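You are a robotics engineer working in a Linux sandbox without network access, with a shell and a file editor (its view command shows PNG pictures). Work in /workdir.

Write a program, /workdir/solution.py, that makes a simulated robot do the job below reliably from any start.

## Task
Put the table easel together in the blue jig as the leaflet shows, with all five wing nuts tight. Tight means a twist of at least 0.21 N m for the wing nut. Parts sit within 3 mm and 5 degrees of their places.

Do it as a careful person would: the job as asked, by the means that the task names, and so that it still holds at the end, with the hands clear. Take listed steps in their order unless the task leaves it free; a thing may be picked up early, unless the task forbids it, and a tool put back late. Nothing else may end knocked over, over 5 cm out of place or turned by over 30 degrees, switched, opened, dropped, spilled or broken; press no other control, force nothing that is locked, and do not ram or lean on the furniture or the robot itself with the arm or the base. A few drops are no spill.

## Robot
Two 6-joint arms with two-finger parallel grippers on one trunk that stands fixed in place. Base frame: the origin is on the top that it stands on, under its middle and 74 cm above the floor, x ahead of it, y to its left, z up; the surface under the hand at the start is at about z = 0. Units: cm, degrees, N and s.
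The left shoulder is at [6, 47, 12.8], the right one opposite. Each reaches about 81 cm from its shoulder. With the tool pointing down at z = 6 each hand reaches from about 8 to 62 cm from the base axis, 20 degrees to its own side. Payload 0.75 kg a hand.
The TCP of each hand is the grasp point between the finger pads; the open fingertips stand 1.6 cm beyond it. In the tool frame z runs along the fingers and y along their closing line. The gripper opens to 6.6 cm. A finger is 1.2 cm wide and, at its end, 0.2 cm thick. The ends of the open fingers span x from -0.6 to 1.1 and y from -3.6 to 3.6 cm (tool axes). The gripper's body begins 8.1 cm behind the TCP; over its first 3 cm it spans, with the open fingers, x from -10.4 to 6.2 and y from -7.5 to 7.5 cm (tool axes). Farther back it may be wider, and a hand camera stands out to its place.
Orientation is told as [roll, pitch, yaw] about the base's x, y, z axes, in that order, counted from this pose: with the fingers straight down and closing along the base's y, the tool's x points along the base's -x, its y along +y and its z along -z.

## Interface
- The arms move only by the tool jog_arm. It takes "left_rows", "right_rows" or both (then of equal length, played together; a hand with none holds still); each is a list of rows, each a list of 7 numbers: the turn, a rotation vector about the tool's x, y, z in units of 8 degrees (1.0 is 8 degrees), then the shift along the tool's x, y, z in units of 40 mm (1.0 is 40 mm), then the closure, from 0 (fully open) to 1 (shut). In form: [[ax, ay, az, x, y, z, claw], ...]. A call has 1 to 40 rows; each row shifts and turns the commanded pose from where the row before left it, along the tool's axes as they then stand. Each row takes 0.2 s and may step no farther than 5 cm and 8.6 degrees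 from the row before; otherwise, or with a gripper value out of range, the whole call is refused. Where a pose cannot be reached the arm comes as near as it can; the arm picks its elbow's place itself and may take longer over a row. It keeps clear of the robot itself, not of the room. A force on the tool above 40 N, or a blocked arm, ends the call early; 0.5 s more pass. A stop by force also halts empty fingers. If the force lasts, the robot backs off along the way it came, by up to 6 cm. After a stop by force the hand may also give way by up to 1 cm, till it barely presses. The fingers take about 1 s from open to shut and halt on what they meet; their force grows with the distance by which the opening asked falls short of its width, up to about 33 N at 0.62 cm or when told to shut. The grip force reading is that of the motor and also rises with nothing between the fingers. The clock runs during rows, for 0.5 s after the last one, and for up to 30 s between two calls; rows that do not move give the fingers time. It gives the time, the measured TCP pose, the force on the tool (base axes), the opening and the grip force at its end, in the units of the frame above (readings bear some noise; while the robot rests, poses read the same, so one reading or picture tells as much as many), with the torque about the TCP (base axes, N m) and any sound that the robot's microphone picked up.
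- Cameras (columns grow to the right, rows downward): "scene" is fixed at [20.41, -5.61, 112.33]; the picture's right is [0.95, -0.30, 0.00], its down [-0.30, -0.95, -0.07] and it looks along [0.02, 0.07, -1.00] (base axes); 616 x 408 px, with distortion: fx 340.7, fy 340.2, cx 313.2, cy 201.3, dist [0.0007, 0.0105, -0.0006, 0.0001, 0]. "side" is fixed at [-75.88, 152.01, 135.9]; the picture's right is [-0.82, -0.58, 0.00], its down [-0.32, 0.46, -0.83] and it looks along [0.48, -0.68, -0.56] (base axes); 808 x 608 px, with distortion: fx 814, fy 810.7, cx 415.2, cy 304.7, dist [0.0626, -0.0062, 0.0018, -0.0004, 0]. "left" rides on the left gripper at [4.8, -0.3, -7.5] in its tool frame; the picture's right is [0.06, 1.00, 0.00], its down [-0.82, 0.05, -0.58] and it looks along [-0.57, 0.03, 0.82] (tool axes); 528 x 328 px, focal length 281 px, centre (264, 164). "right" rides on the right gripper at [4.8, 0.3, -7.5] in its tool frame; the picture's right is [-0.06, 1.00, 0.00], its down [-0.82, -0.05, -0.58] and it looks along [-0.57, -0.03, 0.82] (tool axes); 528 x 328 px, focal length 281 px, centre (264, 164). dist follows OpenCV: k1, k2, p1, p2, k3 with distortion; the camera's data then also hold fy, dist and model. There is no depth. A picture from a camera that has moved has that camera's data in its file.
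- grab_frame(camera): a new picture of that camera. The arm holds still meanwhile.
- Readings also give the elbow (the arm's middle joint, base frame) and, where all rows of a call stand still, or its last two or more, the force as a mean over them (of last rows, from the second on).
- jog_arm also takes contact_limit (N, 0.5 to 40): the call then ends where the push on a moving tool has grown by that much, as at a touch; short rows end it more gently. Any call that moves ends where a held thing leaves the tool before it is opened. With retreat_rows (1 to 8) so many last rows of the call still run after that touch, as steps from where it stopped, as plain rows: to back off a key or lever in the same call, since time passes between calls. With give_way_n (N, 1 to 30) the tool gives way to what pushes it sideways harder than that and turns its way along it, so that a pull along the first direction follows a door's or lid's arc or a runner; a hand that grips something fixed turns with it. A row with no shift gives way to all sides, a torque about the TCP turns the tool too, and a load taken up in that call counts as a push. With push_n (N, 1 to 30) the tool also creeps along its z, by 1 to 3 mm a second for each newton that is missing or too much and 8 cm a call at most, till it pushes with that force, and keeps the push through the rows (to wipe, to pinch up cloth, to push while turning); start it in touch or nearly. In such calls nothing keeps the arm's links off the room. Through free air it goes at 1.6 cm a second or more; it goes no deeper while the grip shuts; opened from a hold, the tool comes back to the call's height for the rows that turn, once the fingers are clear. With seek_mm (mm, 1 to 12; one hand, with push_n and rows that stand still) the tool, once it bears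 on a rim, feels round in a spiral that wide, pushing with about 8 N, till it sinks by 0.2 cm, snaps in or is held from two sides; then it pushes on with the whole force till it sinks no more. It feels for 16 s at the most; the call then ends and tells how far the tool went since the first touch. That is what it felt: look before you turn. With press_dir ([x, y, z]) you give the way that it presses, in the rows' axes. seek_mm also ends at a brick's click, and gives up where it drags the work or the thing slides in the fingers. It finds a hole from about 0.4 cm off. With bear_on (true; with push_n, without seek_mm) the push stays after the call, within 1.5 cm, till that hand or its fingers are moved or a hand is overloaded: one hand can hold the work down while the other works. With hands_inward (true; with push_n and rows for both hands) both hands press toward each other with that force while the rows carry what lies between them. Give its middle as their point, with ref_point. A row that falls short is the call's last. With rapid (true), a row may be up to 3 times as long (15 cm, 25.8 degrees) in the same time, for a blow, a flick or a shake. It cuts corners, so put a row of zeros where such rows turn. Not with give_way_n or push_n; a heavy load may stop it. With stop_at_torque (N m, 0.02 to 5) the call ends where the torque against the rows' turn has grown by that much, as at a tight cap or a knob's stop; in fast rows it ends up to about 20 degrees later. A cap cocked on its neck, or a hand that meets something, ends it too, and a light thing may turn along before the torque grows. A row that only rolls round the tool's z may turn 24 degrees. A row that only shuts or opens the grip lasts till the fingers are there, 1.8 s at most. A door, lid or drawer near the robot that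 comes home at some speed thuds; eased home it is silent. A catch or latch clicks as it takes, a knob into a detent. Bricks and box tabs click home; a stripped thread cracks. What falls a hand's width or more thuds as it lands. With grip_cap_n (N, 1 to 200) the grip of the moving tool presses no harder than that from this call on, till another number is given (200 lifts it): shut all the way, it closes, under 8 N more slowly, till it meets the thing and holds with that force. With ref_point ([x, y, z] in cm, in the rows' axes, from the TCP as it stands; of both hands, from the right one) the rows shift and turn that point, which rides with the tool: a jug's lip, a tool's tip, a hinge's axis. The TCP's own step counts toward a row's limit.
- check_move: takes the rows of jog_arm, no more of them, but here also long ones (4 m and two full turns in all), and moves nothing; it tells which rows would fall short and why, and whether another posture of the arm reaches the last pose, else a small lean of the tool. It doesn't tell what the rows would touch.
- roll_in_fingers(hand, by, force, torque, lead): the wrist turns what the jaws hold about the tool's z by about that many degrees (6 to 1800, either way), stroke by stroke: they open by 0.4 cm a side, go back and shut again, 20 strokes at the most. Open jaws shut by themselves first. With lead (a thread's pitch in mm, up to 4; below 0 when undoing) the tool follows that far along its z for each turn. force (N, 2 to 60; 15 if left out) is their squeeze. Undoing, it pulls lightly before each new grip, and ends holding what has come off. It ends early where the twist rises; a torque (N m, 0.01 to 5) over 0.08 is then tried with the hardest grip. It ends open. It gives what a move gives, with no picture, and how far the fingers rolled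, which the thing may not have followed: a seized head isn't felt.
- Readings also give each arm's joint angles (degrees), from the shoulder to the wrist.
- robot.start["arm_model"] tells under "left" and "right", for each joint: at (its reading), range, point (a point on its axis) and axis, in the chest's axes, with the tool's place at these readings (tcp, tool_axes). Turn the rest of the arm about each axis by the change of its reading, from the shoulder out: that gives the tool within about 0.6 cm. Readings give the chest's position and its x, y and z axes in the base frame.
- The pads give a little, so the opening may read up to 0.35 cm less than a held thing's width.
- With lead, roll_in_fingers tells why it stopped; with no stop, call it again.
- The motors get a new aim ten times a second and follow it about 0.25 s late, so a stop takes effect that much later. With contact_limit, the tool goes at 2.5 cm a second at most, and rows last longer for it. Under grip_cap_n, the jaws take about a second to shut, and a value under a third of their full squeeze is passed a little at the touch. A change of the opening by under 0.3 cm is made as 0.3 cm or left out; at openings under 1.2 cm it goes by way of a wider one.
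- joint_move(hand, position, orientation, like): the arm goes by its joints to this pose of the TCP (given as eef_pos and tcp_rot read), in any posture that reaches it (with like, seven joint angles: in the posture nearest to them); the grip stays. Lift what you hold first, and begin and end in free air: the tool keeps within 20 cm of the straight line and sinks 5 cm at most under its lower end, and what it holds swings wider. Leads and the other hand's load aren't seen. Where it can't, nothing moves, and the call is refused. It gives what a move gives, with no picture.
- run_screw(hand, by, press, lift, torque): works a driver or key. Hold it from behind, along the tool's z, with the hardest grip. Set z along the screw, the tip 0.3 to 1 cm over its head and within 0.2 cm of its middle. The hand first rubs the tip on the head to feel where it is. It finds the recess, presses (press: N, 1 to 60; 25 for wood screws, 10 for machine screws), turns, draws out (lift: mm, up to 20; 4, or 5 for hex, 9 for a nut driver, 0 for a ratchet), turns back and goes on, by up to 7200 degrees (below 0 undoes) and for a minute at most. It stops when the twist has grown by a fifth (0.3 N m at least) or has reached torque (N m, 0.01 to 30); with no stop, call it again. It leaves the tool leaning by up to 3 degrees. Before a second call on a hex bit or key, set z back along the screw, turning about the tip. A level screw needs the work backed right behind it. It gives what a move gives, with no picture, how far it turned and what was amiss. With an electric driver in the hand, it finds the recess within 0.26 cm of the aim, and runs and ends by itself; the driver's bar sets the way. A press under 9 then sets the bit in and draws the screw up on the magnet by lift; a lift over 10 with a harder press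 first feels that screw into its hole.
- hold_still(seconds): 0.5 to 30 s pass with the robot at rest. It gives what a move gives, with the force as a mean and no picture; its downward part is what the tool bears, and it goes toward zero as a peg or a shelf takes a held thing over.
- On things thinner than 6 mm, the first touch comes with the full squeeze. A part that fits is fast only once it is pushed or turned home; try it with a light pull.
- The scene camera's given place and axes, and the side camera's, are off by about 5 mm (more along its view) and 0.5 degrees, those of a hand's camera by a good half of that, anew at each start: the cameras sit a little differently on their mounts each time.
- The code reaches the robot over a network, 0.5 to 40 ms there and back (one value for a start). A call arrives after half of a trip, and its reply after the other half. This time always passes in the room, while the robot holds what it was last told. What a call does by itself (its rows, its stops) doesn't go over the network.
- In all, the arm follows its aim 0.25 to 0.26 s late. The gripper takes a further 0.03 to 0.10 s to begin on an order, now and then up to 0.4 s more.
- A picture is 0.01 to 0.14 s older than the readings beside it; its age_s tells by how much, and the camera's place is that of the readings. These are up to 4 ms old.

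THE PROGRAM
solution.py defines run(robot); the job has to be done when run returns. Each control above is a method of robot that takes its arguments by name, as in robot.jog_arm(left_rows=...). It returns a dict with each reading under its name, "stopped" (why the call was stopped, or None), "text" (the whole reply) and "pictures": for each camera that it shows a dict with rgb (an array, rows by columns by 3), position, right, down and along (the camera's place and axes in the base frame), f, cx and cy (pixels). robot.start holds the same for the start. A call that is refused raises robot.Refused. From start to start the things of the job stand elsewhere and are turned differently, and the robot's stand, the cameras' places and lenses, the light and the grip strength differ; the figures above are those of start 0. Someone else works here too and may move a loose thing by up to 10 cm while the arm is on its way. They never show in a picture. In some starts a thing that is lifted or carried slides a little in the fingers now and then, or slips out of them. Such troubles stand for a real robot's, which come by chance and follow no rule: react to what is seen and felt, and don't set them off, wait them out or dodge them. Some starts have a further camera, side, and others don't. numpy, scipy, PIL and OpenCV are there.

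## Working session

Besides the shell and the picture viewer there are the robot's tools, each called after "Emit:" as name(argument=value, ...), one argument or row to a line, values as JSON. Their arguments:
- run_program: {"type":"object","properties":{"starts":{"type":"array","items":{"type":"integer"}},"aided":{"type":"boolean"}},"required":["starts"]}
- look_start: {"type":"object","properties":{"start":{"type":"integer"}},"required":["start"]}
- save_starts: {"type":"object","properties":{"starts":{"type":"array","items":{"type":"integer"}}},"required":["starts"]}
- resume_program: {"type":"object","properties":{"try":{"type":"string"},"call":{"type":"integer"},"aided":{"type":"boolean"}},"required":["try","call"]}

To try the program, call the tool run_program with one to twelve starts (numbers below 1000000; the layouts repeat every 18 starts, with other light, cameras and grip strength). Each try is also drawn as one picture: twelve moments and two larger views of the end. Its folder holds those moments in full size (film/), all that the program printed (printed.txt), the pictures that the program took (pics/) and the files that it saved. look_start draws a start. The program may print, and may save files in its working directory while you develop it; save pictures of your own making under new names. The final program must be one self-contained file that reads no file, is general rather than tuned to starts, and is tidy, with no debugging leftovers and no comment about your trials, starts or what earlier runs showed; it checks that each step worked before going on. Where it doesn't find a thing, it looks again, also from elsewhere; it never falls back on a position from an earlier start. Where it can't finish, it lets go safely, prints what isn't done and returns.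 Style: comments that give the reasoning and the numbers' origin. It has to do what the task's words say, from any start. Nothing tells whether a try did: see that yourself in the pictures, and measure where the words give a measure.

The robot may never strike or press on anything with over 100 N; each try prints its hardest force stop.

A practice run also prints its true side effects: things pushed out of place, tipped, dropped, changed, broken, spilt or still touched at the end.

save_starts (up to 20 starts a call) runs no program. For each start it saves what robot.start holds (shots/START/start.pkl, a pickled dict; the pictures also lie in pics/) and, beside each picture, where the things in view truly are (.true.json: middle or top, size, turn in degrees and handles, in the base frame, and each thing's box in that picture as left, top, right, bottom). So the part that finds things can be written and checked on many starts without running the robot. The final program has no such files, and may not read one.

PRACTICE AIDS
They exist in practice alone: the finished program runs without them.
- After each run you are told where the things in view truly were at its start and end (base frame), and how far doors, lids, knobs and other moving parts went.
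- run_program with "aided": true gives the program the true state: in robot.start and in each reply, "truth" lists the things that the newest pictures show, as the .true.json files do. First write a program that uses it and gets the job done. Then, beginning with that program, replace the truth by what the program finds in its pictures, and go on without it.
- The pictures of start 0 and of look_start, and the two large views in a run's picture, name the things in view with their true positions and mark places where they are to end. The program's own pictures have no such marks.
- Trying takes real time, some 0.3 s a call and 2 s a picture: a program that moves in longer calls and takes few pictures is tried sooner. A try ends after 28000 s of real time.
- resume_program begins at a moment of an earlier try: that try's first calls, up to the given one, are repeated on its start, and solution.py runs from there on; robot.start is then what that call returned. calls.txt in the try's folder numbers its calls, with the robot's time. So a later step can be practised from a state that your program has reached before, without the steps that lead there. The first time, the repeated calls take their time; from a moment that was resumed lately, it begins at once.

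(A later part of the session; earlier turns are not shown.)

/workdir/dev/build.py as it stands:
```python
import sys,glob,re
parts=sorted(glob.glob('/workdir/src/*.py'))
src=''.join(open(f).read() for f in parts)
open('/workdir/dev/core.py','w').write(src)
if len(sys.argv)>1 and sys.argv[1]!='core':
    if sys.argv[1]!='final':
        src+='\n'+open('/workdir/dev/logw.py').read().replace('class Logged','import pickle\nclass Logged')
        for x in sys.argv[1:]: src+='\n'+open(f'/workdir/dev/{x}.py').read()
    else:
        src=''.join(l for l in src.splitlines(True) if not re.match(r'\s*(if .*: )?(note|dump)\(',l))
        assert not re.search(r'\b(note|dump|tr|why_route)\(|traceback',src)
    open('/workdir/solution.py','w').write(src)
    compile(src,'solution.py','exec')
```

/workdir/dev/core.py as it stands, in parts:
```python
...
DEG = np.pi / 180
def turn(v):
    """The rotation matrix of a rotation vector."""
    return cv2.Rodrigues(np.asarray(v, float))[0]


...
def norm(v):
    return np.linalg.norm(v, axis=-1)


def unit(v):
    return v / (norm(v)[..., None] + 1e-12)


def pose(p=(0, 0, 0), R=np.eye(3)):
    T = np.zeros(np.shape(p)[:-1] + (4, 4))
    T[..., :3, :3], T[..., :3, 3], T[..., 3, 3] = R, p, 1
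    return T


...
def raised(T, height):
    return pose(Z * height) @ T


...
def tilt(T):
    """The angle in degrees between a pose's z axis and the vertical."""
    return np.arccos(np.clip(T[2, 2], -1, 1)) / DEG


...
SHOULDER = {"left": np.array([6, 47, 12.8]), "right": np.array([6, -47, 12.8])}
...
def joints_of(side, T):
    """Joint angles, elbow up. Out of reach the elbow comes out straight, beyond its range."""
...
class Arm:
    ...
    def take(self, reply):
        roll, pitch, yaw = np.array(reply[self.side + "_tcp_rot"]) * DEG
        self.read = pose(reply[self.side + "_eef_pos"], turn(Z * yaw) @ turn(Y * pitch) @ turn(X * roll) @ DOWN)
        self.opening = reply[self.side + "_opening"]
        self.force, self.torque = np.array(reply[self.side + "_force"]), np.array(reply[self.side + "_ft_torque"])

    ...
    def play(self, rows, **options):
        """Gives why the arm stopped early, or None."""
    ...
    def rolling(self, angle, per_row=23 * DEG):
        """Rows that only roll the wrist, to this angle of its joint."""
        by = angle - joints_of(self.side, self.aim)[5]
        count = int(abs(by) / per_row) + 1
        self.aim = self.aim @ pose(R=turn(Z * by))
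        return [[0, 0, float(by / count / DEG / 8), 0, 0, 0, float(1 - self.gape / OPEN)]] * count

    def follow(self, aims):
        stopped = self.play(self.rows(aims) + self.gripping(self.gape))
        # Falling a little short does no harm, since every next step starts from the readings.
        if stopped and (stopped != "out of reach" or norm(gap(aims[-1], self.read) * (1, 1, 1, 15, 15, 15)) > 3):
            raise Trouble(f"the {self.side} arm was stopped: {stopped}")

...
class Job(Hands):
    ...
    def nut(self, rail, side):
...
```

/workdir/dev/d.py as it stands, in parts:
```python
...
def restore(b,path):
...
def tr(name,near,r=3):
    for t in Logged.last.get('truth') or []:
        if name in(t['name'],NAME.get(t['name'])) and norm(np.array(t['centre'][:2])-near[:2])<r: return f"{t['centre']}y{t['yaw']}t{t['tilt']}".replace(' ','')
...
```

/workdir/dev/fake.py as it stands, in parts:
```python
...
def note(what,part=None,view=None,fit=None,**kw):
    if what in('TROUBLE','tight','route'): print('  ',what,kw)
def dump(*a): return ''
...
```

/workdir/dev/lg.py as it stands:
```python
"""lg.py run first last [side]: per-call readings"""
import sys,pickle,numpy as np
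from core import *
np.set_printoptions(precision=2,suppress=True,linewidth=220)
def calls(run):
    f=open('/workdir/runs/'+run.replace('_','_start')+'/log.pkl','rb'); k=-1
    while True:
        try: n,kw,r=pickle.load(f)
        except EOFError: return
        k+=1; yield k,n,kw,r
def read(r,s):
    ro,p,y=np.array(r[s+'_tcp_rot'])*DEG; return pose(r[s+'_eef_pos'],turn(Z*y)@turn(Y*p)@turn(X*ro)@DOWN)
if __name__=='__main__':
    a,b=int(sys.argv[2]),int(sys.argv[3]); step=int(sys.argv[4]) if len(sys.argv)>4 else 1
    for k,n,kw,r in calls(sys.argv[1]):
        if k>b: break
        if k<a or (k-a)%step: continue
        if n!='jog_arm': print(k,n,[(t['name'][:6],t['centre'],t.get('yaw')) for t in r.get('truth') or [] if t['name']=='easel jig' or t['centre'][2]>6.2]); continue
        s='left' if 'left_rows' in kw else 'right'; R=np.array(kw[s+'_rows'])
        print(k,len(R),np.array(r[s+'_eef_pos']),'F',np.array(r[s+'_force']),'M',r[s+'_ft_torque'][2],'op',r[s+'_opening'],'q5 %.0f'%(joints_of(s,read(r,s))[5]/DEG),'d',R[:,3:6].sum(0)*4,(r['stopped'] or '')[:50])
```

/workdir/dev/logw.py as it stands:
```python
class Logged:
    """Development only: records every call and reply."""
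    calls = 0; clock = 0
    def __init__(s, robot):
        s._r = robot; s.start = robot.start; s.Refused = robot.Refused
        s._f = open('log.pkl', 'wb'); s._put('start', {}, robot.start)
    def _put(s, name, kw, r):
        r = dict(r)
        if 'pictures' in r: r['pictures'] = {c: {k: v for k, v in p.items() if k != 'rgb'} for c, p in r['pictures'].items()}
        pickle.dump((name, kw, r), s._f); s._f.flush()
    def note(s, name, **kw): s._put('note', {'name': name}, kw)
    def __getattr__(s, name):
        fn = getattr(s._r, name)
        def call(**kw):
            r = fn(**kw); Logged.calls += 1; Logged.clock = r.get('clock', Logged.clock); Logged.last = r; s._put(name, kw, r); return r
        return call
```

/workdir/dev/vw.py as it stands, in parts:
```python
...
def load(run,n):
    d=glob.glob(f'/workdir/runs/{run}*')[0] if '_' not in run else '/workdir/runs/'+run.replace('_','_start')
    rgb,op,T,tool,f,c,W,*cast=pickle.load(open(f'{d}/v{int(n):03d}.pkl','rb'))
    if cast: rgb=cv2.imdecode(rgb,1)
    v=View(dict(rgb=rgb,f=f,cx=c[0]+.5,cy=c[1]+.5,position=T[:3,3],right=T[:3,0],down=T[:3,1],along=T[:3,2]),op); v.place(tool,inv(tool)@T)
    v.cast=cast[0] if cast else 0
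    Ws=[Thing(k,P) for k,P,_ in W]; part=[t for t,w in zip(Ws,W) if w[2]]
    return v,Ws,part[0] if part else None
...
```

```bash
cd /workdir/dev; cat > lg3.py <<'E'
"""lg3.py run first last: per-call readings with the reconstructed aim's lead (aim - read) along radial, tangential, z"""
from lg import *
def track(run):
    aim={}
    for k,n,kw,r in calls(run):
        if not aim and 'left_eef_pos' in r: aim={s:read(r,s) for s in('left','right')}
        s=None
        if n=='jog_arm' and 'left_eef_pos' in r:
            s='left' if 'left_rows' in kw else 'right'
            for row in np.array(kw[s+'_rows']): aim[s]=aim[s]@pose(row[3:6]*4,turn(row[:3]*8*DEG))
            if r['stopped'] or 'out of reach' in r['text']: aim[s]=read(r,s)
        yield k,n,kw,r,s,(aim[s].copy() if s else None)
if __name__=='__main__':
    a,b=int(sys.argv[2]),int(sys.argv[3]); p0=None
    for k,n,kw,r,s,A in track(sys.argv[1]):
        if k>b: break
        if k<a: continue
        if not s: print(k,n); continue
        T=read(r,s); p=T[:3,3]; p0=p if p0 is None else p0; out=unit((p-SHOULDER[s])*(1,1,0)); M=np.array([out,np.cross(Z,out),Z])
        dq=(joints_of(s,A)-joints_of(s,T))/DEG
        print(k,'%2d'%len(kw[s+'_rows']),'p %5.2f %5.2f %5.2f'%tuple(M@(p-p0)),'lead %5.2f %5.2f %5.2f'%tuple(M@(A[:3,3]-p)),'F %3.0f %3.0f %3.0f'%tuple(M@r[s+'_force']),'dq',' '.join('%.1f'%x for x in dq[:5]),'q5 %.0f op %.1f'%(joints_of(s,T)[5]/DEG,r[s+'_opening']),(r['stopped'] or '')[:7])
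E
python lg3.py 029_187 1088 1142
```

```text
1088  6 p  0.00  0.00  0.00 lead  0.25 -0.13  0.96 F  -5  -0  -4 dq -0.0 -0.7 -0.7 -0.3 0.1 q5 46 op 1.2 
1089 grab_frame
1090  2 p  0.31 -0.12  0.04 lead -0.01 -0.11  0.78 F  13   0   0 dq -0.0 -1.1 0.4 -0.3 -0.4 q5 46 op 1.2 
1091  2 p  0.20 -0.14 -0.23 lead -0.00 -0.13  0.91 F  20   1   0 dq -0.0 -1.5 0.9 -0.3 -0.8 q5 47 op 1.2 
1092  2 p  0.17 -0.20 -0.52 lead -0.02 -0.09  1.06 F  20   1  -0 dq 0.1 -1.6 0.8 -0.4 -0.7 q5 47 op 1.2 
1093 grab_frame
1094  2 p  0.18 -0.22 -0.64 lead -0.05 -0.07  0.96 F  19   0   1 dq 0.1 -1.6 1.0 -0.5 -0.9 q5 47 op 1.2 
1095  2 p  0.26 -0.22 -0.64 lead -0.15 -0.07  0.78 F  18  -0   1 dq 0.1 -1.6 1.3 -0.5 -0.9 q5 47 op 1.2 
1096  2 p  0.10 -0.23 -1.02 lead -0.06 -0.06  0.98 F  19   1   0 dq 0.1 -1.7 1.0 -0.5 -0.9 q5 47 op 1.2 
1097  2 p  0.13 -0.23 -1.01 lead -0.08 -0.05  0.83 F  15  -0   0 dq 0.1 -1.6 1.2 -0.5 -0.9 q5 47 op 1.2 
1098  2 p  0.15 -0.21 -1.17 lead -0.10 -0.07  0.85 F  18   1   1 dq 0.1 -1.5 1.0 -0.5 -0.7 q5 47 op 1.2 
1099  2 p  0.05 -0.21 -1.39 lead -0.01 -0.06  0.93 F  18   0   0 dq 0.1 -1.4 0.8 -0.5 -0.7 q5 47 op 1.2 
1100  2 p  0.04 -0.21 -1.38 lead  0.03 -0.06  0.90 F  17   0   1 dq 0.1 -1.3 0.6 -0.5 -0.7 q5 47 op 1.2 
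1101  2 p  0.03 -0.22 -1.36 lead  0.08 -0.06  0.85 F   8  -0  -2 dq 0.1 -1.2 0.5 -0.5 -0.7 q5 47 op 1.2 
1102  2 p  0.04 -0.22 -1.34 lead  0.10 -0.06  0.80 F   1   1  -2 dq 0.1 -1.2 0.5 -0.5 -0.7 q5 47 op 1.2 
1103  2 p  0.06 -0.23 -1.33 lead  0.12 -0.04  0.76 F   2   1  -1 dq 0.1 -1.0 0.4 -0.4 -0.6 q5 47 op 1.2 
1104  2 p  0.09 -0.22 -1.32 lead  0.11 -0.04  0.61 F   4  -0  -1 dq 0.1 -1.0 0.5 -0.5 -0.8 q5 47 op 1.2 
1105  2 p  0.14 -0.24 -1.32 lead  0.06 -0.02  0.47 F   8  -0   2 dq 0.1 -0.8 0.5 -0.5 -0.6 q5 47 op 1.2 
1106  2 p  0.22 -0.24 -1.32 lead -0.01 -0.01  0.33 F  11   0   2 dq 0.1 -0.7 0.7 -0.4 -0.6 q5 47 op 1.2 
1107  2 p  0.26 -0.22 -1.32 lead -0.09 -0.01  0.19 F  12   0   3 dq 0.2 -0.8 1.1 -0.5 -0.9 q5 47 op 1.2 
1108  2 p  0.19 -0.21 -1.58 lead -0.09 -0.02  0.31 F  15   0   5 dq 0.1 -0.8 0.9 -0.5 -0.7 q5 47 op 1.2 
1109  2 p  0.19 -0.21 -1.57 lead -0.11 -0.02  0.16 F  16   1   3 dq 0.1 -0.8 1.2 -0.5 -1.0 q5 47 op 1.2 
1110  2 p  0.20 -0.21 -1.58 lead -0.15 -0.02  0.03 F  16   1   5 dq 0.1 -0.7 1.3 -0.5 -1.0 q5 47 op 1.2 
1111  2 p  0.21 -0.21 -1.58 lead -0.20 -0.02 -0.11 F  15   0   7 dq 0.1 -0.6 1.3 -0.4 -1.0 q5 47 op 1.2 
1112  2 p  0.21 -0.20 -1.58 lead -0.24 -0.03 -0.25 F  15  -0   7 dq 0.1 -0.3 0.9 -0.5 -0.5 q5 47 op 1.2 
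1113  2 p  0.20 -0.20 -1.58 lead -0.27 -0.04 -0.39 F  10   1   7 dq 0.1 0.0 0.7 -0.5 -0.1 q5 47 op 1.2 
1114  2 p  0.18 -0.18 -1.59 lead -0.29 -0.05 -0.52 F   5   1   7 dq 0.0 0.3 0.4 -0.2 0.2 q5 47 op 1.2 
1115  2 p  0.18 -0.18 -1.59 lead -0.30 -0.06 -0.66 F   3   0   6 dq -0.0 0.6 0.2 -0.1 0.5 q5 47 op 1.2 
1116  2 p -0.01 -0.14 -1.77 lead -0.14 -0.10 -0.62 F -12   0   0 dq 0.0 0.5 0.3 -0.3 -0.1 q5 47 op 1.2 
1117  2 p -0.01 -0.14 -1.78 lead -0.14 -0.10 -0.75 F  -9   0   4 dq 0.0 0.6 0.4 -0.3 -0.3 q5 47 op 1.2 
1118  2 p -0.00 -0.15 -1.78 lead -0.15 -0.09 -0.89 F  -9   0   7 dq 0.0 0.6 0.6 -0.3 -0.5 q5 47 op 1.2 
1119  2 p  0.01 -0.14 -1.78 lead -0.16 -0.10 -1.03 F  -6   1   9 dq 0.0 0.7 0.8 -0.3 -0.7 q5 47 op 1.2 
1120 grab_frame
1121 10 p  0.00 -0.13 -1.88 lead -0.16 -0.11 -0.93 F  -0   0  12 dq -0.0 0.7 0.6 -0.3 -0.5 q5 165 op 1.2 
1122  2 p -0.27 -0.16 -1.61 lead  0.15 -0.08  0.53 F  -9   0  -4 dq 0.0 -0.3 -0.5 -0.2 0.3 q5 165 op 1.6 
1123 11 p -0.11 -0.18 -1.17 lead -0.01 -0.06  0.09 F  -6   0  -1 dq 0.0 -0.3 0.4 -0.2 -0.4 q5 -59 op 4.4 
1124 12 p -0.04 -0.15 -1.17 lead -0.07 -0.07 -0.06 F  -2   1   0 dq 0.1 -0.3 0.6 -0.3 -0.5 q5 165 op 1.4 
1125 11 p -0.07 -0.17 -1.38 lead -0.04 -0.05  0.15 F   9   0   2 dq 0.1 -0.2 0.1 -0.3 0.1 q5 -60 op 4.4 
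1126 12 p -0.16 -0.14 -1.40 lead  0.04 -0.06  0.03 F  -5  -0   1 dq 0.0 -0.2 0.3 -0.2 -0.5 q5 165 op 1.3 
1127 11 p -0.10 -0.14 -1.41 lead -0.01 -0.06  0.04 F -11   1  -2 dq 0.0 -0.2 0.3 -0.3 -0.3 q5 -60 op 4.4 
1128 12 p -0.09 -0.13 -1.49 lead -0.01 -0.05 -0.03 F   3   0   2 dq 0.0 -0.1 0.3 -0.2 -0.3 q5 165 op 1.4 
1129 11 p -0.07 -0.15 -1.60 lead -0.03 -0.03  0.08 F   1  -0   2 dq 0.0 -0.2 0.2 -0.2 -0.1 q5 -59 op 4.4 
1130 12 p -0.09 -0.11 -1.62 lead -0.02 -0.04 -0.05 F   1   1   3 dq 0.0 -0.1 0.3 -0.2 -0.4 q5 165 op 1.5 
1131 11 p -0.04 -0.12 -1.70 lead -0.06 -0.03  0.03 F  -0   1   0 dq 0.0 -0.2 0.3 -0.2 -0.1 q5 -59 op 4.4 
1132 12 p -0.07 -0.08 -1.74 lead -0.04 -0.05 -0.08 F   3  -0   2 dq 0.0 -0.1 0.4 -0.2 -0.4 q5 165 op 1.5 
1133 11 p -0.14 -0.10 -1.85 lead  0.03 -0.03  0.03 F -13   0  -2 dq 0.0 -0.1 0.2 -0.2 -0.3 q5 -59 op 4.4 
1134 12 p -0.06 -0.07 -1.85 lead -0.02 -0.05 -0.06 F   1   1   2 dq 0.0 -0.1 0.3 -0.1 -0.3 q5 165 op 1.5 
1135 11 p -0.10 -0.04 -1.88 lead  0.02 -0.07 -0.03 F  -7  -1  -0 dq 0.0 -0.1 0.2 -0.3 -0.3 q5 -59 op 4.4 
1136 12 p -0.04 -0.11 -1.94 lead -0.02 -0.01 -0.05 F  -4  -0   1 dq 0.1 -0.2 0.5 -0.3 -0.6 q5 165 op 1.5 
1137 11 p  0.00 -0.13 -1.97 lead -0.07  0.00 -0.02 F   0  -0   1 dq 0.1 -0.3 0.5 -0.3 -0.4 q5 -60 op 4.4 
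1138 12 p -0.12 -0.12 -2.21 lead  0.02  0.02  0.19 F  -2  -1  -1 dq 0.1 -0.3 0.2 -0.2 -0.2 q5 165 op 1.5 
1139 11 p -0.04 -0.10 -2.08 lead -0.06  0.00  0.06 F  -9  -1  -1 dq 0.1 -0.4 0.6 -0.3 -0.5 q5 -59 op 4.4 
1140 12 p -0.10 -0.09 -2.24 lead -0.02  0.01  0.24 F   4   1   0 dq 0.1 -0.4 0.3 -0.2 -0.2 q5 165 op 1.5 
1141 11 p -0.07 -0.07 -2.27 lead -0.05 -0.01  0.27 F   6   0   0 dq 0.1 -0.4 0.2 -0.3 0.0 q5 -59 op 4.4 
1142 12 p -0.18 -0.04 -2.25 lead  0.05 -0.03  0.37 F  -2  -0   1 dq 0.1 -0.4 0.1 -0.4 -0.1 q5 165 op 1.5 
```

```bash
cd /workdir/dev; cat > t40.py <<'E'
from lg3 import *
import glob,re
rows=[]
for d in sorted(glob.glob('/workdir/runs/029_start*')):
    run='029_'+d.split('start')[-1]; seq=[]; last=-9; seqs=[]
    for k,n,kw,r,s,A in track(run):
        if not s: continue
        R=np.array(kw[s+'_rows'])
        if len(R)>=5 and abs(R[0,6]-(1-4.4/6.6))<1e-3 and R[1:,2].sum()<-10 and not r['stopped']:
            T=read(r,s); p=T[:3,3]; out=unit((p-SHOULDER[s])*(1,1,0)); M=np.array([out,np.cross(Z,out),Z])
            if k-last>40: seq=[]; seqs.append((k,s,norm((p-SHOULDER[s])[:2]),seq))
            seq.append(np.r_[M@(A[:3,3]-p),((joints_of(s,A)-joints_of(s,T))/DEG)[:5]]); last=k
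    for k,s,reach,seq in seqs:
        a=np.array(seq)
        if len(a)>5: print(run,k,s[0],'reach %.0f'%reach,'n',len(a),'z:',' '.join('%.2f'%x for x in a[:5,2]),'| mean',a[2:,:3].mean(0),'sd',a[2:,:3].std(0),'dq',a[2:,3:].mean(0).round(1))
E
python t40.py | sort -k5 -n
```

```text
029_190 667 r reach 33 n 12 z: 0.24 0.34 0.38 0.46 0.50 | mean [0.19 0.41 0.45] sd [0.06 0.03 0.03] dq [ 0.4 -0.5 -0.4  0.6  0.2]
029_194 665 r reach 33 n 14 z: 0.39 0.29 0.02 0.01 -0.05 | mean [0.01 0.   0.02] sd [0.05 0.04 0.04] dq [-0.   0.  -0.1  0.   0. ]
029_183 695 r reach 38 n 13 z: 0.32 0.36 0.13 0.04 -0.02 | mean [0.07 0.01 0.04] sd [0.04 0.04 0.04] dq [ 0.   0.1 -0.2  0.   0.1]
029_187 898 r reach 38 n 14 z: -0.41 -0.14 -0.30 -0.03 -0.06 | mean [ 0.02 -0.   -0.02] sd [0.07 0.09 0.1 ] dq [-0.   0.1 -0.   0.  -0. ]
029_180 757 r reach 39 n 13 z: -0.23 -0.07 -0.03 -0.01 -0.03 | mean [-0.08 -0.    0.04] sd [0.05 0.03 0.09] dq [-0.2 -0.2  0.2  0.4 -0.1]
029_185 783 r reach 39 n 14 z: 0.29 0.24 0.13 0.03 -0.07 | mean [ 0.05  0.08 -0.03] sd [0.05 0.02 0.07] dq [ 0.1  0.1 -0.1  0.1  0. ]
029_195 810 r reach 41 n 13 z: 0.19 0.07 0.37 0.30 0.19 | mean [0.09 0.12 0.24] sd [0.04 0.04 0.06] dq [-0.1 -0.3 -0.1  0.5 -0.1]
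029_184 1036 r reach 42 n 12 z: -0.18 -0.11 0.03 0.08 0.10 | mean [ 0.3  -0.05  0.08] sd [0.03 0.04 0.02] dq [-0.   0.9 -1.6 -0.1  1.4]
029_193 966 r reach 42 n 13 z: 0.34 0.44 0.07 -0.05 -0.05 | mean [ 0.04  0.03 -0.03] sd [0.04 0.03 0.08] dq [ 0.   0.1 -0.1  0.   0. ]
029_190 824 r reach 45 n 13 z: -0.07 0.21 0.23 0.17 0.04 | mean [-0.01  0.03  0.07] sd [0.07 0.03 0.07] dq [ 0.  -0.1 -0.   0.   0.1]
029_194 852 r reach 45 n 31 z: 0.11 0.01 0.02 0.15 0.17 | mean [-0.11  0.06  0.08] sd [0.1  0.15 0.17] dq [ 0.1 -0.4  0.4 -0.1 -0.2]
029_190 1089 r reach 50 n 13 z: -0.17 -0.16 -0.01 -0.09 -0.02 | mean [ 0.    0.02 -0.03] sd [0.04 0.04 0.04] dq [ 0.  0.  0.  0. -0.]
029_190 963 r reach 50 n 12 z: -0.23 -0.06 0.03 0.09 0.02 | mean [ 0.07 -0.22  0.09] sd [0.04 0.04 0.04] dq [-0.3  0.1 -0.3  0.1  0.2]
029_194 1343 r reach 51 n 12 z: -0.05 -0.02 -0.01 -0.04 0.10 | mean [0.02 0.04 0.03] sd [0.03 0.06 0.07] dq [ 0.  -0.  -0.   0.1 -0.1]
029_180 960 r reach 52 n 12 z: -0.01 0.19 0.41 0.23 0.21 | mean [-0.02  0.14  0.36] sd [0.06 0.13 0.11] dq [ 0.2 -0.4  0.1 -0.2  0.1]
029_183 874 r reach 52 n 12 z: 0.04 -0.02 0.11 -0.10 -0.03 | mean [-0.03 -0.18  0.09] sd [0.05 0.04 0.09] dq [-0.  -0.3  0.4 -0.4 -0.3]
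029_185 979 r reach 52 n 12 z: -0.13 -0.03 0.07 0.09 0.17 | mean [-0.   -0.05  0.15] sd [0.04 0.04 0.07] dq [ 0.  -0.3  0.3 -0.3 -0.3]
029_187 1123 r reach 52 n 12 z: 0.09 0.15 0.04 0.08 0.03 | mean [-0.02 -0.01  0.09] sd [0.04 0.05 0.11] dq [ 0.1 -0.3  0.3 -0.2 -0.3]
029_194 1136 r reach 52 n 12 z: -0.12 -0.14 -0.11 -0.09 -0.15 | mean [-0.06  0.01  0.01] sd [0.05 0.04 0.1 ] dq [-0.1 -0.1  0.2  0.2 -0.1]
029_183 1228 r reach 54 n 13 z: -0.16 -0.08 -0.12 -0.23 -0.06 | mean [ 0.03  0.05 -0.  ] sd [0.06 0.03 0.13] dq [ 0.   0.1 -0.1  0.   0. ]
029_185 1520 l reach 54 n 13 z: 0.30 0.03 -0.10 -0.12 -0.23 | mean [-0.02 -0.08 -0.19] sd [0.04 0.04 0.09] dq [-0.1 -0.2  0.6 -0.  -0.7]
029_190 1231 r reach 54 n 12 z: -0.23 -0.14 0.09 0.06 0.06 | mean [ 0.01 -0.02  0.14] sd [0.02 0.04 0.09] dq [ 0.1 -0.3  0.3 -0.2 -0.3]
029_195 1015 r reach 54 n 29 z: 0.62 -0.08 0.04 -0.09 0.26 | mean [-0.01  0.1  -0.09] sd [0.05 0.12 0.15] dq [ 0.1 -0.   0.2 -0.1 -0.2]
029_183 1026 r reach 55 n 11 z: 0.01 -0.13 -0.14 -0.21 -0.33 | mean [-0.07 -0.12 -0.1 ] sd [0.07 0.04 0.18] dq [-0.2 -0.1  0.5  0.2 -0.2]
029_184 1160 r reach 55 n 13 z: 0.00 0.13 0.10 0.15 0.07 | mean [-0.06 -0.03  0.17] sd [0.05 0.02 0.11] dq [ 0.  -0.4  0.5 -0.1 -0.3]
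029_193 1111 r reach 55 n 11 z: 0.01 0.01 0.04 0.16 0.22 | mean [-0.   -0.03  0.17] sd [0.05 0.06 0.16] dq [ 0.  -0.3  0.3 -0.2 -0.2]
029_185 1353 r reach 56 n 12 z: -0.16 0.07 -0.05 -0.10 0.18 | mean [0.13 0.08 0.08] sd [0.05 0.03 0.13] dq [-0.2  0.2 -0.6  0.7  0.2]
029_187 1286 r reach 56 n 6 z: 0.10 0.05 0.01 0.07 -0.25 | mean [ 0.08  0.37 -0.08] sd [0.04 0.59 0.13] dq [ 0.3 -0.   0.2  0.1 -0.4]
029_185 1104 r reach 57 n 12 z: -0.60 -0.45 0.10 0.07 -0.11 | mean [ 0.07 -0.15 -0.12] sd [0.07 0.51 0.13] dq [-0.1  0.3 -0.3 -0.1  0.1]
029_194 1499 r reach 57 n 12 z: -0.01 -0.18 -0.23 -0.24 -0.27 | mean [-0.05 -0.1  -0.23] sd [0.03 0.3  0.08] dq [-0.1  0.1  0.2 -0.1 -0.1]
029_184 1444 r reach 58 n 12 z: -0.13 0.10 0.28 0.30 0.49 | mean [0.14 0.05 0.24] sd [0.06 0.04 0.14] dq [-0.2  0.3 -1.   0.6  0.5]
029_187 1481 r reach 58 n 12 z: -0.11 -0.01 -0.15 0.19 -0.31 | mean [0.16 0.32 0.03] sd [0.04 0.06 0.18] dq [ 0.1  0.3 -0.6  0.6  0.1]
029_187 1645 l reach 58 n 12 z: -0.33 -0.35 -0.13 -0.22 -0.20 | mean [-0.02  0.14 -0.13] sd [0.07 0.14 0.14] dq [ 0.1 -0.   0.3  0.1 -0.2]
029_183 1491 l reach 60 n 28 z: 0.16 -0.05 -0.30 -0.22 -0.08 | mean [-0.01 -0.23  0.04] sd [0.19 0.28 0.51] dq [-0.2  0.1 -0.2 -0.   0.2]
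029_184 1288 r reach 60 n 11 z: -0.02 0.45 0.50 0.25 0.52 | mean [-0.09 -0.04  0.27] sd [0.11 0.47 0.23] dq [-0.  -0.4  0.3  0.   0. ]
029_193 1230 r reach 60 n 17 z: -0.33 0.42 0.35 -0.06 -0.30 | mean [-0.07 -0.19 -0.15] sd [0.07 0.48 0.21] dq [-0.2 -0.   0.3 -0.1 -0.1]
029_183 1412 r reach 61 n 19 z: 0.04 0.06 0.50 -0.07 0.47 | mean [-0.15 -0.39  0.32] sd [0.06 0.08 0.24] dq [-0.3 -1.1  1.5 -0.3 -0.8]
029_195 1260 l reach 62 n 30 z: -0.09 0.17 -0.06 -0.04 0.42 | mean [-0.03 -0.1   0.05] sd [0.21 0.32 0.39] dq [-0.1 -0.  -0.1  0.   0.2]
```

```bash
cd /workdir/dev; cat > lg4.py <<'E'
"""lg4.py run first last: readings with true nut and jig"""
from lg3 import *
a,b=int(sys.argv[2]),int(sys.argv[3]); p0=None
for k,n,kw,r,s,A in track(sys.argv[1]):
    if k>b: break
    if k<a or not s: continue
    T=read(r,s); p=T[:3,3]; out=unit((p-SHOULDER[s])*(1,1,0)); M=np.array([out,np.cross(Z,out),Z]); tr=r.get('truth') or []
    nuts=[t for t in tr if t['name']=='wing nut' and norm(np.array(t['centre'][:2])-p[:2])<4]; nut=min(nuts,key=lambda t:norm(np.array(t['centre'][:2])-p[:2]),default=None)
    if p0 is None: p0=p; n0=np.array(nut['centre']) if nut else p
    J=[t for t in tr if t['name']=='easel jig']; P=[t for t in tr if 'prop' in t['name']]
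    print(k,'%2d'%len(kw[s+'_rows']),'p %5.2f %5.2f %5.2f'%tuple(M@(p-p0)),'lead %5.2f %5.2f %5.2f'%tuple(M@(A[:3,3]-p)),'F %3.0f %3.0f %3.0f'%tuple(M@r[s+'_force']),'lean %.0f q5 %4.0f op %.1f'%(180-tilt(T),joints_of(s,T)[5]/DEG,r[s+'_opening']),
      'nut %4.1f %4.1f %4.1f y%.0f t%d'%(*(M@(nut['centre']-n0)),nut['yaw'],nut['tilt']) if nut else '','jig',J and J[0]['yaw'],'prop',P and P[0]['yaw'],(r['stopped'] or '')[:7])
E
python lg4.py 029_183 1404 1416; echo; python lg4.py 029_194 846 856; echo; python lg4.py 029_195 1009 1020; echo; python lg4.py 029_193 1224 1234; echo; python lg4.py 029_187 893 911
```

```text
1404  2 p  0.00  0.00  0.00 lead -0.15 -0.20  0.05 F  10   0   2 lean 11 q5   16 op 1.2 nut  0.0  0.0  0.0 y45 t0 jig -91.0 prop -90.0 
1405  2 p -0.04 -0.02 -0.26 lead -0.12 -0.16  0.17 F  -4  -1  -0 lean 11 q5   16 op 1.2 nut  0.0  0.0 -0.3 y45 t0 jig -91.0 prop -90.0 
1406  2 p -0.03 -0.01 -0.25 lead -0.13 -0.17  0.02 F -16   1  -3 lean 11 q5   16 op 1.2 nut  0.0  0.0 -0.3 y45 t0 jig -91.0 prop -90.0 
1407  2 p -0.02 -0.02 -0.26 lead -0.14 -0.16 -0.11 F  -9  -1  -0 lean 11 q5   16 op 1.2 nut  0.0  0.0 -0.3 y45 t0 jig -91.0 prop -90.0 
1408  2 p  0.01 -0.00 -0.27 lead -0.18 -0.18 -0.24 F  16  -0  10 lean 11 q5   16 op 1.2 nut  0.1  0.1 -0.3 y45 t0 jig -91.0 prop -90.0 
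1410 13 p -0.20 -0.04 -0.42 lead  0.04 -0.14 -0.09 F -16  -0  -0 lean 10 q5  164 op 1.2 nut  0.8  0.1 -0.3 y-86 t0 jig -90.0 prop -90.0 
1411  2 p -0.01 -0.02 -0.09 lead -0.15 -0.16 -0.00 F -18   0  -4 lean 11 q5  165 op 1.5 nut  0.8  0.1 -0.3 y-86 t0 jig -90.0 prop -90.0 
1412 11 p  0.05  0.07 -0.13 lead -0.21 -0.25  0.04 F   4   1   1 lean 11 q5  -60 op 4.4 nut  0.8  0.1 -0.3 y-86 t0 jig -90.0 prop -90.0 
1413 12 p -0.06  1.70 -0.71 lead -0.22 -1.89  0.52 F  16   4   2 lean 10 q5  164 op 1.5 nut  1.4  0.1 -0.3 y-101 t0 jig -89.0 prop -89.0 
1414 11 p -0.10 -0.30 -0.25 lead -0.16  0.10  0.06 F -15  -1  -3 lean 11 q5  -60 op 4.4 nut  2.7 -0.3 -0.3 y-102 t0 jig -90.0 prop -89.0 
1415 12 p -0.14  0.81 -0.73 lead -0.21 -0.89  0.47 F   6   0  -1 lean 10 q5  164 op 1.5 nut  2.3 -0.3 -0.3 y-107 t0 jig -89.0 prop -89.0 
1416 11 p -0.15  0.29 -0.76 lead -0.20 -0.37  0.50 F  17   0   3 lean 10 q5  -60 op 4.4 nut  3.3 -0.3 -0.3 y-64 t0 jig -89.0 prop -89.0 

846  2 p  0.00  0.00  0.00 lead -0.28  0.06 -0.35 F  -0   0   4 lean 4 q5   51 op 1.2 nut  0.0  0.0  0.0 y-1 t2 jig -90.0 prop -91.0 
847  2 p -0.01 -0.05 -0.08 lead -0.28  0.10 -0.41 F  -2   0   6 lean 4 q5   51 op 1.2 nut  0.0  0.0 -0.1 y-1 t1 jig -90.0 prop -91.0 
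848  2 p -0.01 -0.06 -0.10 lead -0.29  0.11 -0.53 F   3  -0  10 lean 4 q5   51 op 1.2 nut  0.0  0.0 -0.1 y-1 t1 jig -90.0 prop -91.0 
850 10 p -0.46  0.08 -0.12 lead  0.15 -0.03 -0.51 F  -7  -1  13 lean 5 q5  164 op 1.2 nut  0.1 -0.0 -0.1 y-113 t2 jig -90.0 prop -91.0 
851  2 p -0.18  0.20 -0.58 lead -0.12 -0.14  0.00 F -10   1   0 lean 5 q5  165 op 1.5 nut  0.1  0.1 -0.1 y-113 t0 jig -90.0 prop -91.0 
852 11 p -0.16  0.06 -0.69 lead -0.15 -0.01  0.11 F  -3   0  -0 lean 5 q5  -60 op 4.4 nut  0.1  0.1 -0.1 y-113 t0 jig -90.0 prop -91.0 
853 12 p -0.06  2.19 -0.52 lead -0.29 -2.06  0.07 F  -3   6   0 lean 4 q5  164 op 1.5 nut  1.7  0.2 -0.1 y-75 t3 jig -87.0 prop -88.0 
854 11 p -0.18 -0.52 -0.46 lead -0.18  0.63  0.01 F   4  -3   2 lean 5 q5  -59 op 4.4 nut  3.2 -0.3 -0.1 y-25 t0 jig -84.0 prop -85.0 
855 12 p -0.18  0.23 -0.45 lead -0.20  0.04  0.02 F  -5  -0  -0 lean 5 q5  164 op 1.5 nut  3.2 -0.4 -0.1 y-25 t0 jig -84.0 prop -85.0 
856 11 p -0.22 -0.15 -0.45 lead -0.16  0.41  0.02 F  -1  -1   2 lean 5 q5  -60 op 4.4 nut  3.4 -0.4 -0.1 y-30 t0 jig -84.0 prop -85.0 

1009  2 p  0.00  0.00  0.00 lead -0.29 -0.04  0.19 F  19   1   6 lean 2 q5 -149 op 1.3 nut  0.0  0.0  0.0 y-167 t0 jig -90.0 prop -91.0 
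1010  2 p -0.01 -0.01  0.00 lead -0.28 -0.03  0.05 F  18   1   6 lean 2 q5 -149 op 1.3 nut  0.0  0.0  0.0 y-167 t0 jig -90.0 prop -91.0 
1011  2 p -0.02 -0.01 -0.01 lead -0.27 -0.03 -0.08 F  19   1   8 lean 1 q5 -149 op 1.3 nut  0.0  0.0  0.0 y-167 t0 jig -90.0 prop -91.0 
1013 17 p -0.08  0.01 -0.07 lead -0.20 -0.05 -0.02 F  -5   0  -1 lean 2 q5   50 op 1.3 nut -0.1 -0.1 -0.1 y-3 t0 jig -90.0 prop -91.0 
1014  2 p -0.28  0.14  0.38 lead  0.00 -0.18  0.65 F  -6   1  -4 lean 2 q5   51 op 1.5 nut -0.1 -0.1 -0.1 y-3 t0 jig -90.0 prop -91.0 
1015  6 p -0.40 -0.06  0.41 lead  0.11  0.02  0.62 F  -8   0  -3 lean 2 q5  -60 op 4.4 nut -0.1 -0.1 -0.1 y-3 t0 jig -90.0 prop -91.0 
1016 12 p -0.07  0.40  0.87 lead -0.13 -0.42  0.04 F -11   1  -2 lean 2 q5  164 op 1.4 nut  0.8 -0.0 -0.1 y-64 t0 jig -89.0 prop -90.0 
1017 11 p -0.13 -0.29  0.99 lead -0.06  0.26 -0.08 F -18  -1  -3 lean 2 q5  -60 op 4.5 nut  0.8  0.1 -0.1 y-35 t0 jig -89.0 prop -90.0 
1018 12 p -0.02  0.62  0.73 lead -0.15 -0.61  0.04 F   3   1   1 lean 2 q5  164 op 1.4 nut  0.8 -0.0 -0.1 y-77 t0 jig -89.0 prop -90.0 
1019 11 p -0.13 -0.23  0.73 lead -0.05  0.23  0.04 F   2  -1   1 lean 2 q5  -60 op 4.4 nut  0.8  0.1 -0.1 y-54 t0 jig -89.0 prop -90.0 
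1020 12 p -0.11 -0.04  0.69 lead -0.04  0.08 -0.07 F -10  -0  -1 lean 2 q5  164 op 1.5 nut  0.8  0.1 -0.1 y-97 t0 jig -89.0 prop -90.0 

1224  2 p  0.00  0.00  0.00 lead -0.00  0.03  0.30 F  19   1   6 lean 12 q5   14 op 1.2 nut  0.0  0.0  0.0 y58 t0 jig -90.0 prop -90.0 
1225  2 p  0.00  0.00  0.00 lead -0.00  0.03  0.16 F  17   0   7 lean 12 q5   14 op 1.2 nut  0.0  0.0  0.0 y58 t0 jig -90.0 prop -90.0 
1226  2 p  0.01 -0.01  0.00 lead -0.01  0.03  0.02 F  16   0   8 lean 12 q5   14 op 1.2 nut  0.0  0.0  0.0 y58 t0 jig -90.0 prop -90.0 
1228 13 p -0.24  0.08 -0.16 lead  0.24 -0.06  0.18 F  13   0   7 lean 11 q5  164 op 1.2 nut  0.6  0.1 -0.1 y-93 t0 jig -89.0 prop -89.0 
1229  2 p  0.03  0.10  1.06 lead -0.03 -0.08  0.12 F -13  -0  -5 lean 12 q5  165 op 1.5 nut  0.6  0.1 -0.1 y-93 t0 jig -89.0 prop -89.0 
1230 11 p  0.21  0.02  1.51 lead -0.21  0.01 -0.33 F -12   0  -2 lean 13 q5  -60 op 4.4 nut  0.6  0.1 -0.1 y-93 t0 jig -89.0 prop -89.0 
1231 12 p  0.03  0.37  0.67 lead -0.07 -0.33  0.36 F  13  -0   2 lean 12 q5  164 op 1.5 nut  0.6  0.1 -0.1 y103 t0 jig -89.0 prop -89.0 
1232 11 p  0.01  0.19  0.61 lead -0.05 -0.16  0.42 F   3  -0  -1 lean 12 q5  -60 op 4.4 nut  0.6  0.1 -0.1 y103 t0 jig -89.0 prop -89.0 
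1233 12 p  0.01  0.38  0.67 lead -0.09 -0.36  0.22 F  14   0   4 lean 12 q5  164 op 1.5 nut  0.6  0.1 -0.2 y-76 t0 jig -89.0 prop -89.0 
1234 11 p -0.04  0.14  0.54 lead -0.05 -0.12  0.35 F -12  -0  -4 lean 12 q5  -60 op 4.4 nut  0.6  0.1 -0.2 y-76 t0 jig -89.0 prop -89.0 

893  2 p  0.00  0.00  0.00 lead -0.32 -0.11 -0.61 F   1   0   6 lean 2 q5   60 op 1.2 nut  0.0  0.0  0.0 y178 t1 jig -90.0 prop -90.0 
894  2 p  0.01  0.01 -0.01 lead -0.33 -0.11 -0.74 F   4   0  12 lean 2 q5   60 op 1.2 nut  0.0  0.0  0.0 y178 t1 jig -90.0 prop -90.0 
896  9 p -0.13  0.01 -0.05 lead -0.20 -0.12 -0.70 F  -1   0  11 lean 1 q5  165 op 1.2 nut  0.1 -0.1  0.0 y74 t2 jig -90.0 prop -90.0 
897  2 p -0.06 -0.02 -0.24 lead -0.27 -0.09 -0.53 F   2   0   3 lean 1 q5  165 op 1.6 nut  0.1 -0.1  0.0 y74 t1 jig -90.0 prop -90.0 
898 11 p -0.11 -0.09 -0.36 lead -0.22 -0.02 -0.41 F  -2   1   2 lean 1 q5  -59 op 4.5 nut -0.1  0.1  0.0 y74 t0 jig -90.0 prop -90.0 
899 12 p -0.20 -0.02 -0.40 lead  0.00  0.00  0.00 F  -1   1   0 lean 1 q5  -17 op 1.5 nut  0.0  0.0  0.0 y82 t1 jig -90.0 prop -90.0 stopped
900  2 p -0.21 -0.01 -0.41 lead -0.12  0.03 -0.31 F   2  -0   4 lean 1 q5  -17 op 1.5 nut  0.0  0.0  0.0 y82 t1 jig -90.0 prop -90.0 
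901  3 p -0.22 -0.01 -0.43 lead -0.10  0.03 -0.29 F   1   1   1 lean 1 q5  -11 op 1.5 nut  0.0  0.0  0.0 y82 t1 jig -90.0 prop -90.0 
902  3 p -0.26 -0.00 -0.44 lead -0.06  0.02 -0.28 F  -4   1   0 lean 1 q5   -5 op 1.5 nut  0.0  0.0  0.0 y82 t1 jig -90.0 prop -90.0 
903  3 p -0.35  0.04 -0.48 lead  0.03 -0.02 -0.24 F  -5   1   1 lean 1 q5    1 op 1.5 nut  0.0  0.0  0.0 y82 t1 jig -90.0 prop -90.0 
904  3 p -0.25  0.06 -0.51 lead -0.07 -0.04 -0.21 F   3   1   3 lean 1 q5    7 op 1.5 nut  0.0  0.0  0.0 y82 t1 jig -90.0 prop -90.0 
905  3 p -0.27  0.07 -0.52 lead -0.05 -0.05 -0.20 F  -4   2   1 lean 1 q5   13 op 1.5 nut  0.0  0.0  0.0 y78 t0 jig -90.0 prop -90.0 
906  3 p -0.33  0.10 -0.52 lead  0.00 -0.08 -0.20 F  -7   1   0 lean 0 q5   19 op 1.5 nut  0.0  0.0  0.0 y73 t0 jig -90.0 prop -90.0 
907  3 p -0.30  0.12 -0.53 lead -0.02 -0.10 -0.19 F   3   0   4 lean 1 q5   25 op 1.5 nut  0.0  0.0  0.0 y67 t0 jig -90.0 prop -90.0 
908  3 p -0.30  0.13 -0.56 lead -0.02 -0.11 -0.16 F  -8  -0  -1 lean 1 q5   31 op 1.5 nut  0.0  0.0  0.0 y61 t0 jig -90.0 prop -90.0 
909  5 p -0.42 -1.09 -0.58 lead  0.10  1.10 -0.14 F  -4  -5   2 lean 1 q5  -59 op 4.4 nut  0.3  0.7  0.0 y60 t0 jig -91.0 prop -91.0 
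910  1 p -0.43 -1.09 -0.59 lead  0.11  1.10 -0.13 F  -4  -4   1 lean 1 q5  -59 op 4.4 nut  0.3  0.7  0.0 y60 t0 jig -91.0 prop -91.0 
911  7 p -0.53 -0.05  2.53 lead  0.22  0.08  0.75 F   1  -0  -7 lean 1 q5  -60 op 4.4 nut  0.3  0.7  0.0 y60 t0 jig -91.0 prop -91.0 
```

```bash
cd /workdir/dev; python - <<'E'
from lg3 import *
for k,n,kw,r,s,A in track('029_193'):
    if k==1226: pickle.dump(A,open('aim193.pkl','wb')); print(A); break
E
grep CHECKPOINT ../runs/029_start193/notes.txt | tail -3; sed -n '1225,1230p' ../runs/029_start193/calls.txt | cut -c1-150
cat > e8.py <<'E'
def show(what,arm):
    p=arm.T[:3,3]; note(what,p=p,q5=joints_of(arm.side,arm.read)[5]/DEG,F=arm.force,op=arm.opening,nut=tr('wing nut',p),rail=tr('head rail',p,9),prop=tr('prop',p,20))
def main(b,robot):
    restore(b,'/workdir/runs/029_start193/ck_9.pkl')
    arm=b.right; arm.take(robot.start); arm.aim=pickle.load(open('/workdir/dev/aim193.pkl','rb')); arm.gape=0
    show('start',arm)
    for angle in (10,20,30,45,60):
        arm.play(arm.rolling(joints_of(arm.side,arm.aim)[5]+angle*DEG,12*DEG)); show(f'turned {angle}',arm)
        aim=arm.aim; arm.follow([raised(aim,0.6)]); arm.follow([raised(aim,1.2)]); show('pulled',arm)
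        t=[t for t in Logged.last['truth'] if t['name']=='head rail']
        arm.follow([raised(aim,0.6)]); arm.follow([aim]); arm.follow([raised(aim,-0.4)]); arm.aim=arm.aim; show('down',arm)
        if t and t[0]['centre'][2]>5.85: break
E
cd ..; python dev/build.py d e8
```

```text
[[-0.8  -0.58  0.16 44.81]
 [-0.57  0.81  0.14 -0.94]
 [-0.21  0.03 -0.98  8.94]
 [ 0.    0.    0.    1.  ]]
[877|1286s] CHECKPOINT 7 
[1021|1529s] CHECKPOINT 8 
[1141|1735s] CHECKPOINT 9 
1225 1843.8 s jog_arm
1226 1844.7 s jog_arm
1227 1844.8 s grab_frame
1228 1847.9 s jog_arm
1229 1849.4 s jog_arm
1230 1852.6 s jog_arm
```

Emit:
resume_program(
  try="029_start193",
  call=1227,
  aided=true,
)

```text
start 193: the program ran to its end; ended at 1845 s after 0 calls; force stops 0; side effects: easel nut1 is still touched; picture: runs/030_start193/film.png
truly, at the start (base frame, cm): picture ledge middle [37.9, -24.5, 3.8], turned 154.0 degrees; head rail middle [37.4, -32.5, 3.0], turned 0.0 degrees; easel leg middle [38.4, 41.7, 1.7], turned -91.0 degrees; easel leg middle [38.3, 36.1, 1.7], turned -91.0 degrees; easel mast middle [38.4, 30.5, 1.7], turned -91.0 degrees; hinged prop middle [48.2, 24.8, 1.5], turned -91.0 degrees; thick washer middle [46.4, -41.4, 2.1], turned -90.0 degrees; wing nut middle [24.2, -33.0, 1.6], turned -46.0 degrees; wing nut middle [29.1, -39.3, 1.6], turned 108.0 degrees; wing nut middle [49.9, -43.7, 1.6], turned -114.0 degrees; wing nut middle [50.9, -34.3, 1.6], turned -137.0 degrees; wing nut middle [42.4, -37.2, 1.6], turned 15.0 degrees; easel jig middle [35.5, -1.6, 2.4], turned -90.0 degrees; rail board middle [37.4, -35.3, 1.0], turned -90.0 degrees; prop leg middle [36.0, 24.9, 1.6], turned to 0.0 degrees (shut 0.0, open 30.0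); easel leaflet middle [64.7, -2.6, 13.3], turned -86.0 degrees
truly, at the end (base frame, cm): picture ledge middle [26.6, -1.6, 4.3], turned 90.0 degrees; head rail middle [44.6, -1.5, 5.6], turned 90.0 degrees; easel leg middle [33.8, 6.3, 5.6], turned -100.0 degrees; easel leg middle [34.0, -9.4, 5.5], turned -80.0 degrees; easel mast middle [38.4, -1.5, 5.5], turned -90.0 degrees; hinged prop middle [43.5, -1.4, 6.5], turned -90.0 degrees; thick washer middle [44.5, -1.5, 6.5], turned -60.0 degrees; wing nut middle [24.3, -33.0, 1.6], turned -46.0 degrees; wing nut middle [44.6, -1.5, 8.2], turned 58.0 degrees; wing nut middle [49.9, -43.8, 1.6], turned -114.0 degrees; wing nut middle [44.6, -7.5, 7.0], turned 163.0 degrees; wing nut middle [26.6, -10.8, 7.0], turned -40.0 degrees; easel jig middle [35.5, -1.5, 2.4], turned -90.0 degrees; prop leg middle [31.4, -1.5, 6.6], turned to 0.0 degrees (shut 0.0, open 30.0); easel leaflet middle [64.7, -2.6, 13.3], turned -86.0 degrees; leg board middle [38.4, 33.3, 0.6], turned -91.0 degrees
truly, parts that move: prop leg turns from 0 (shut) to 30 (open) degrees: 0 at the start, 0 to 0 on the way, 0 at the end
```

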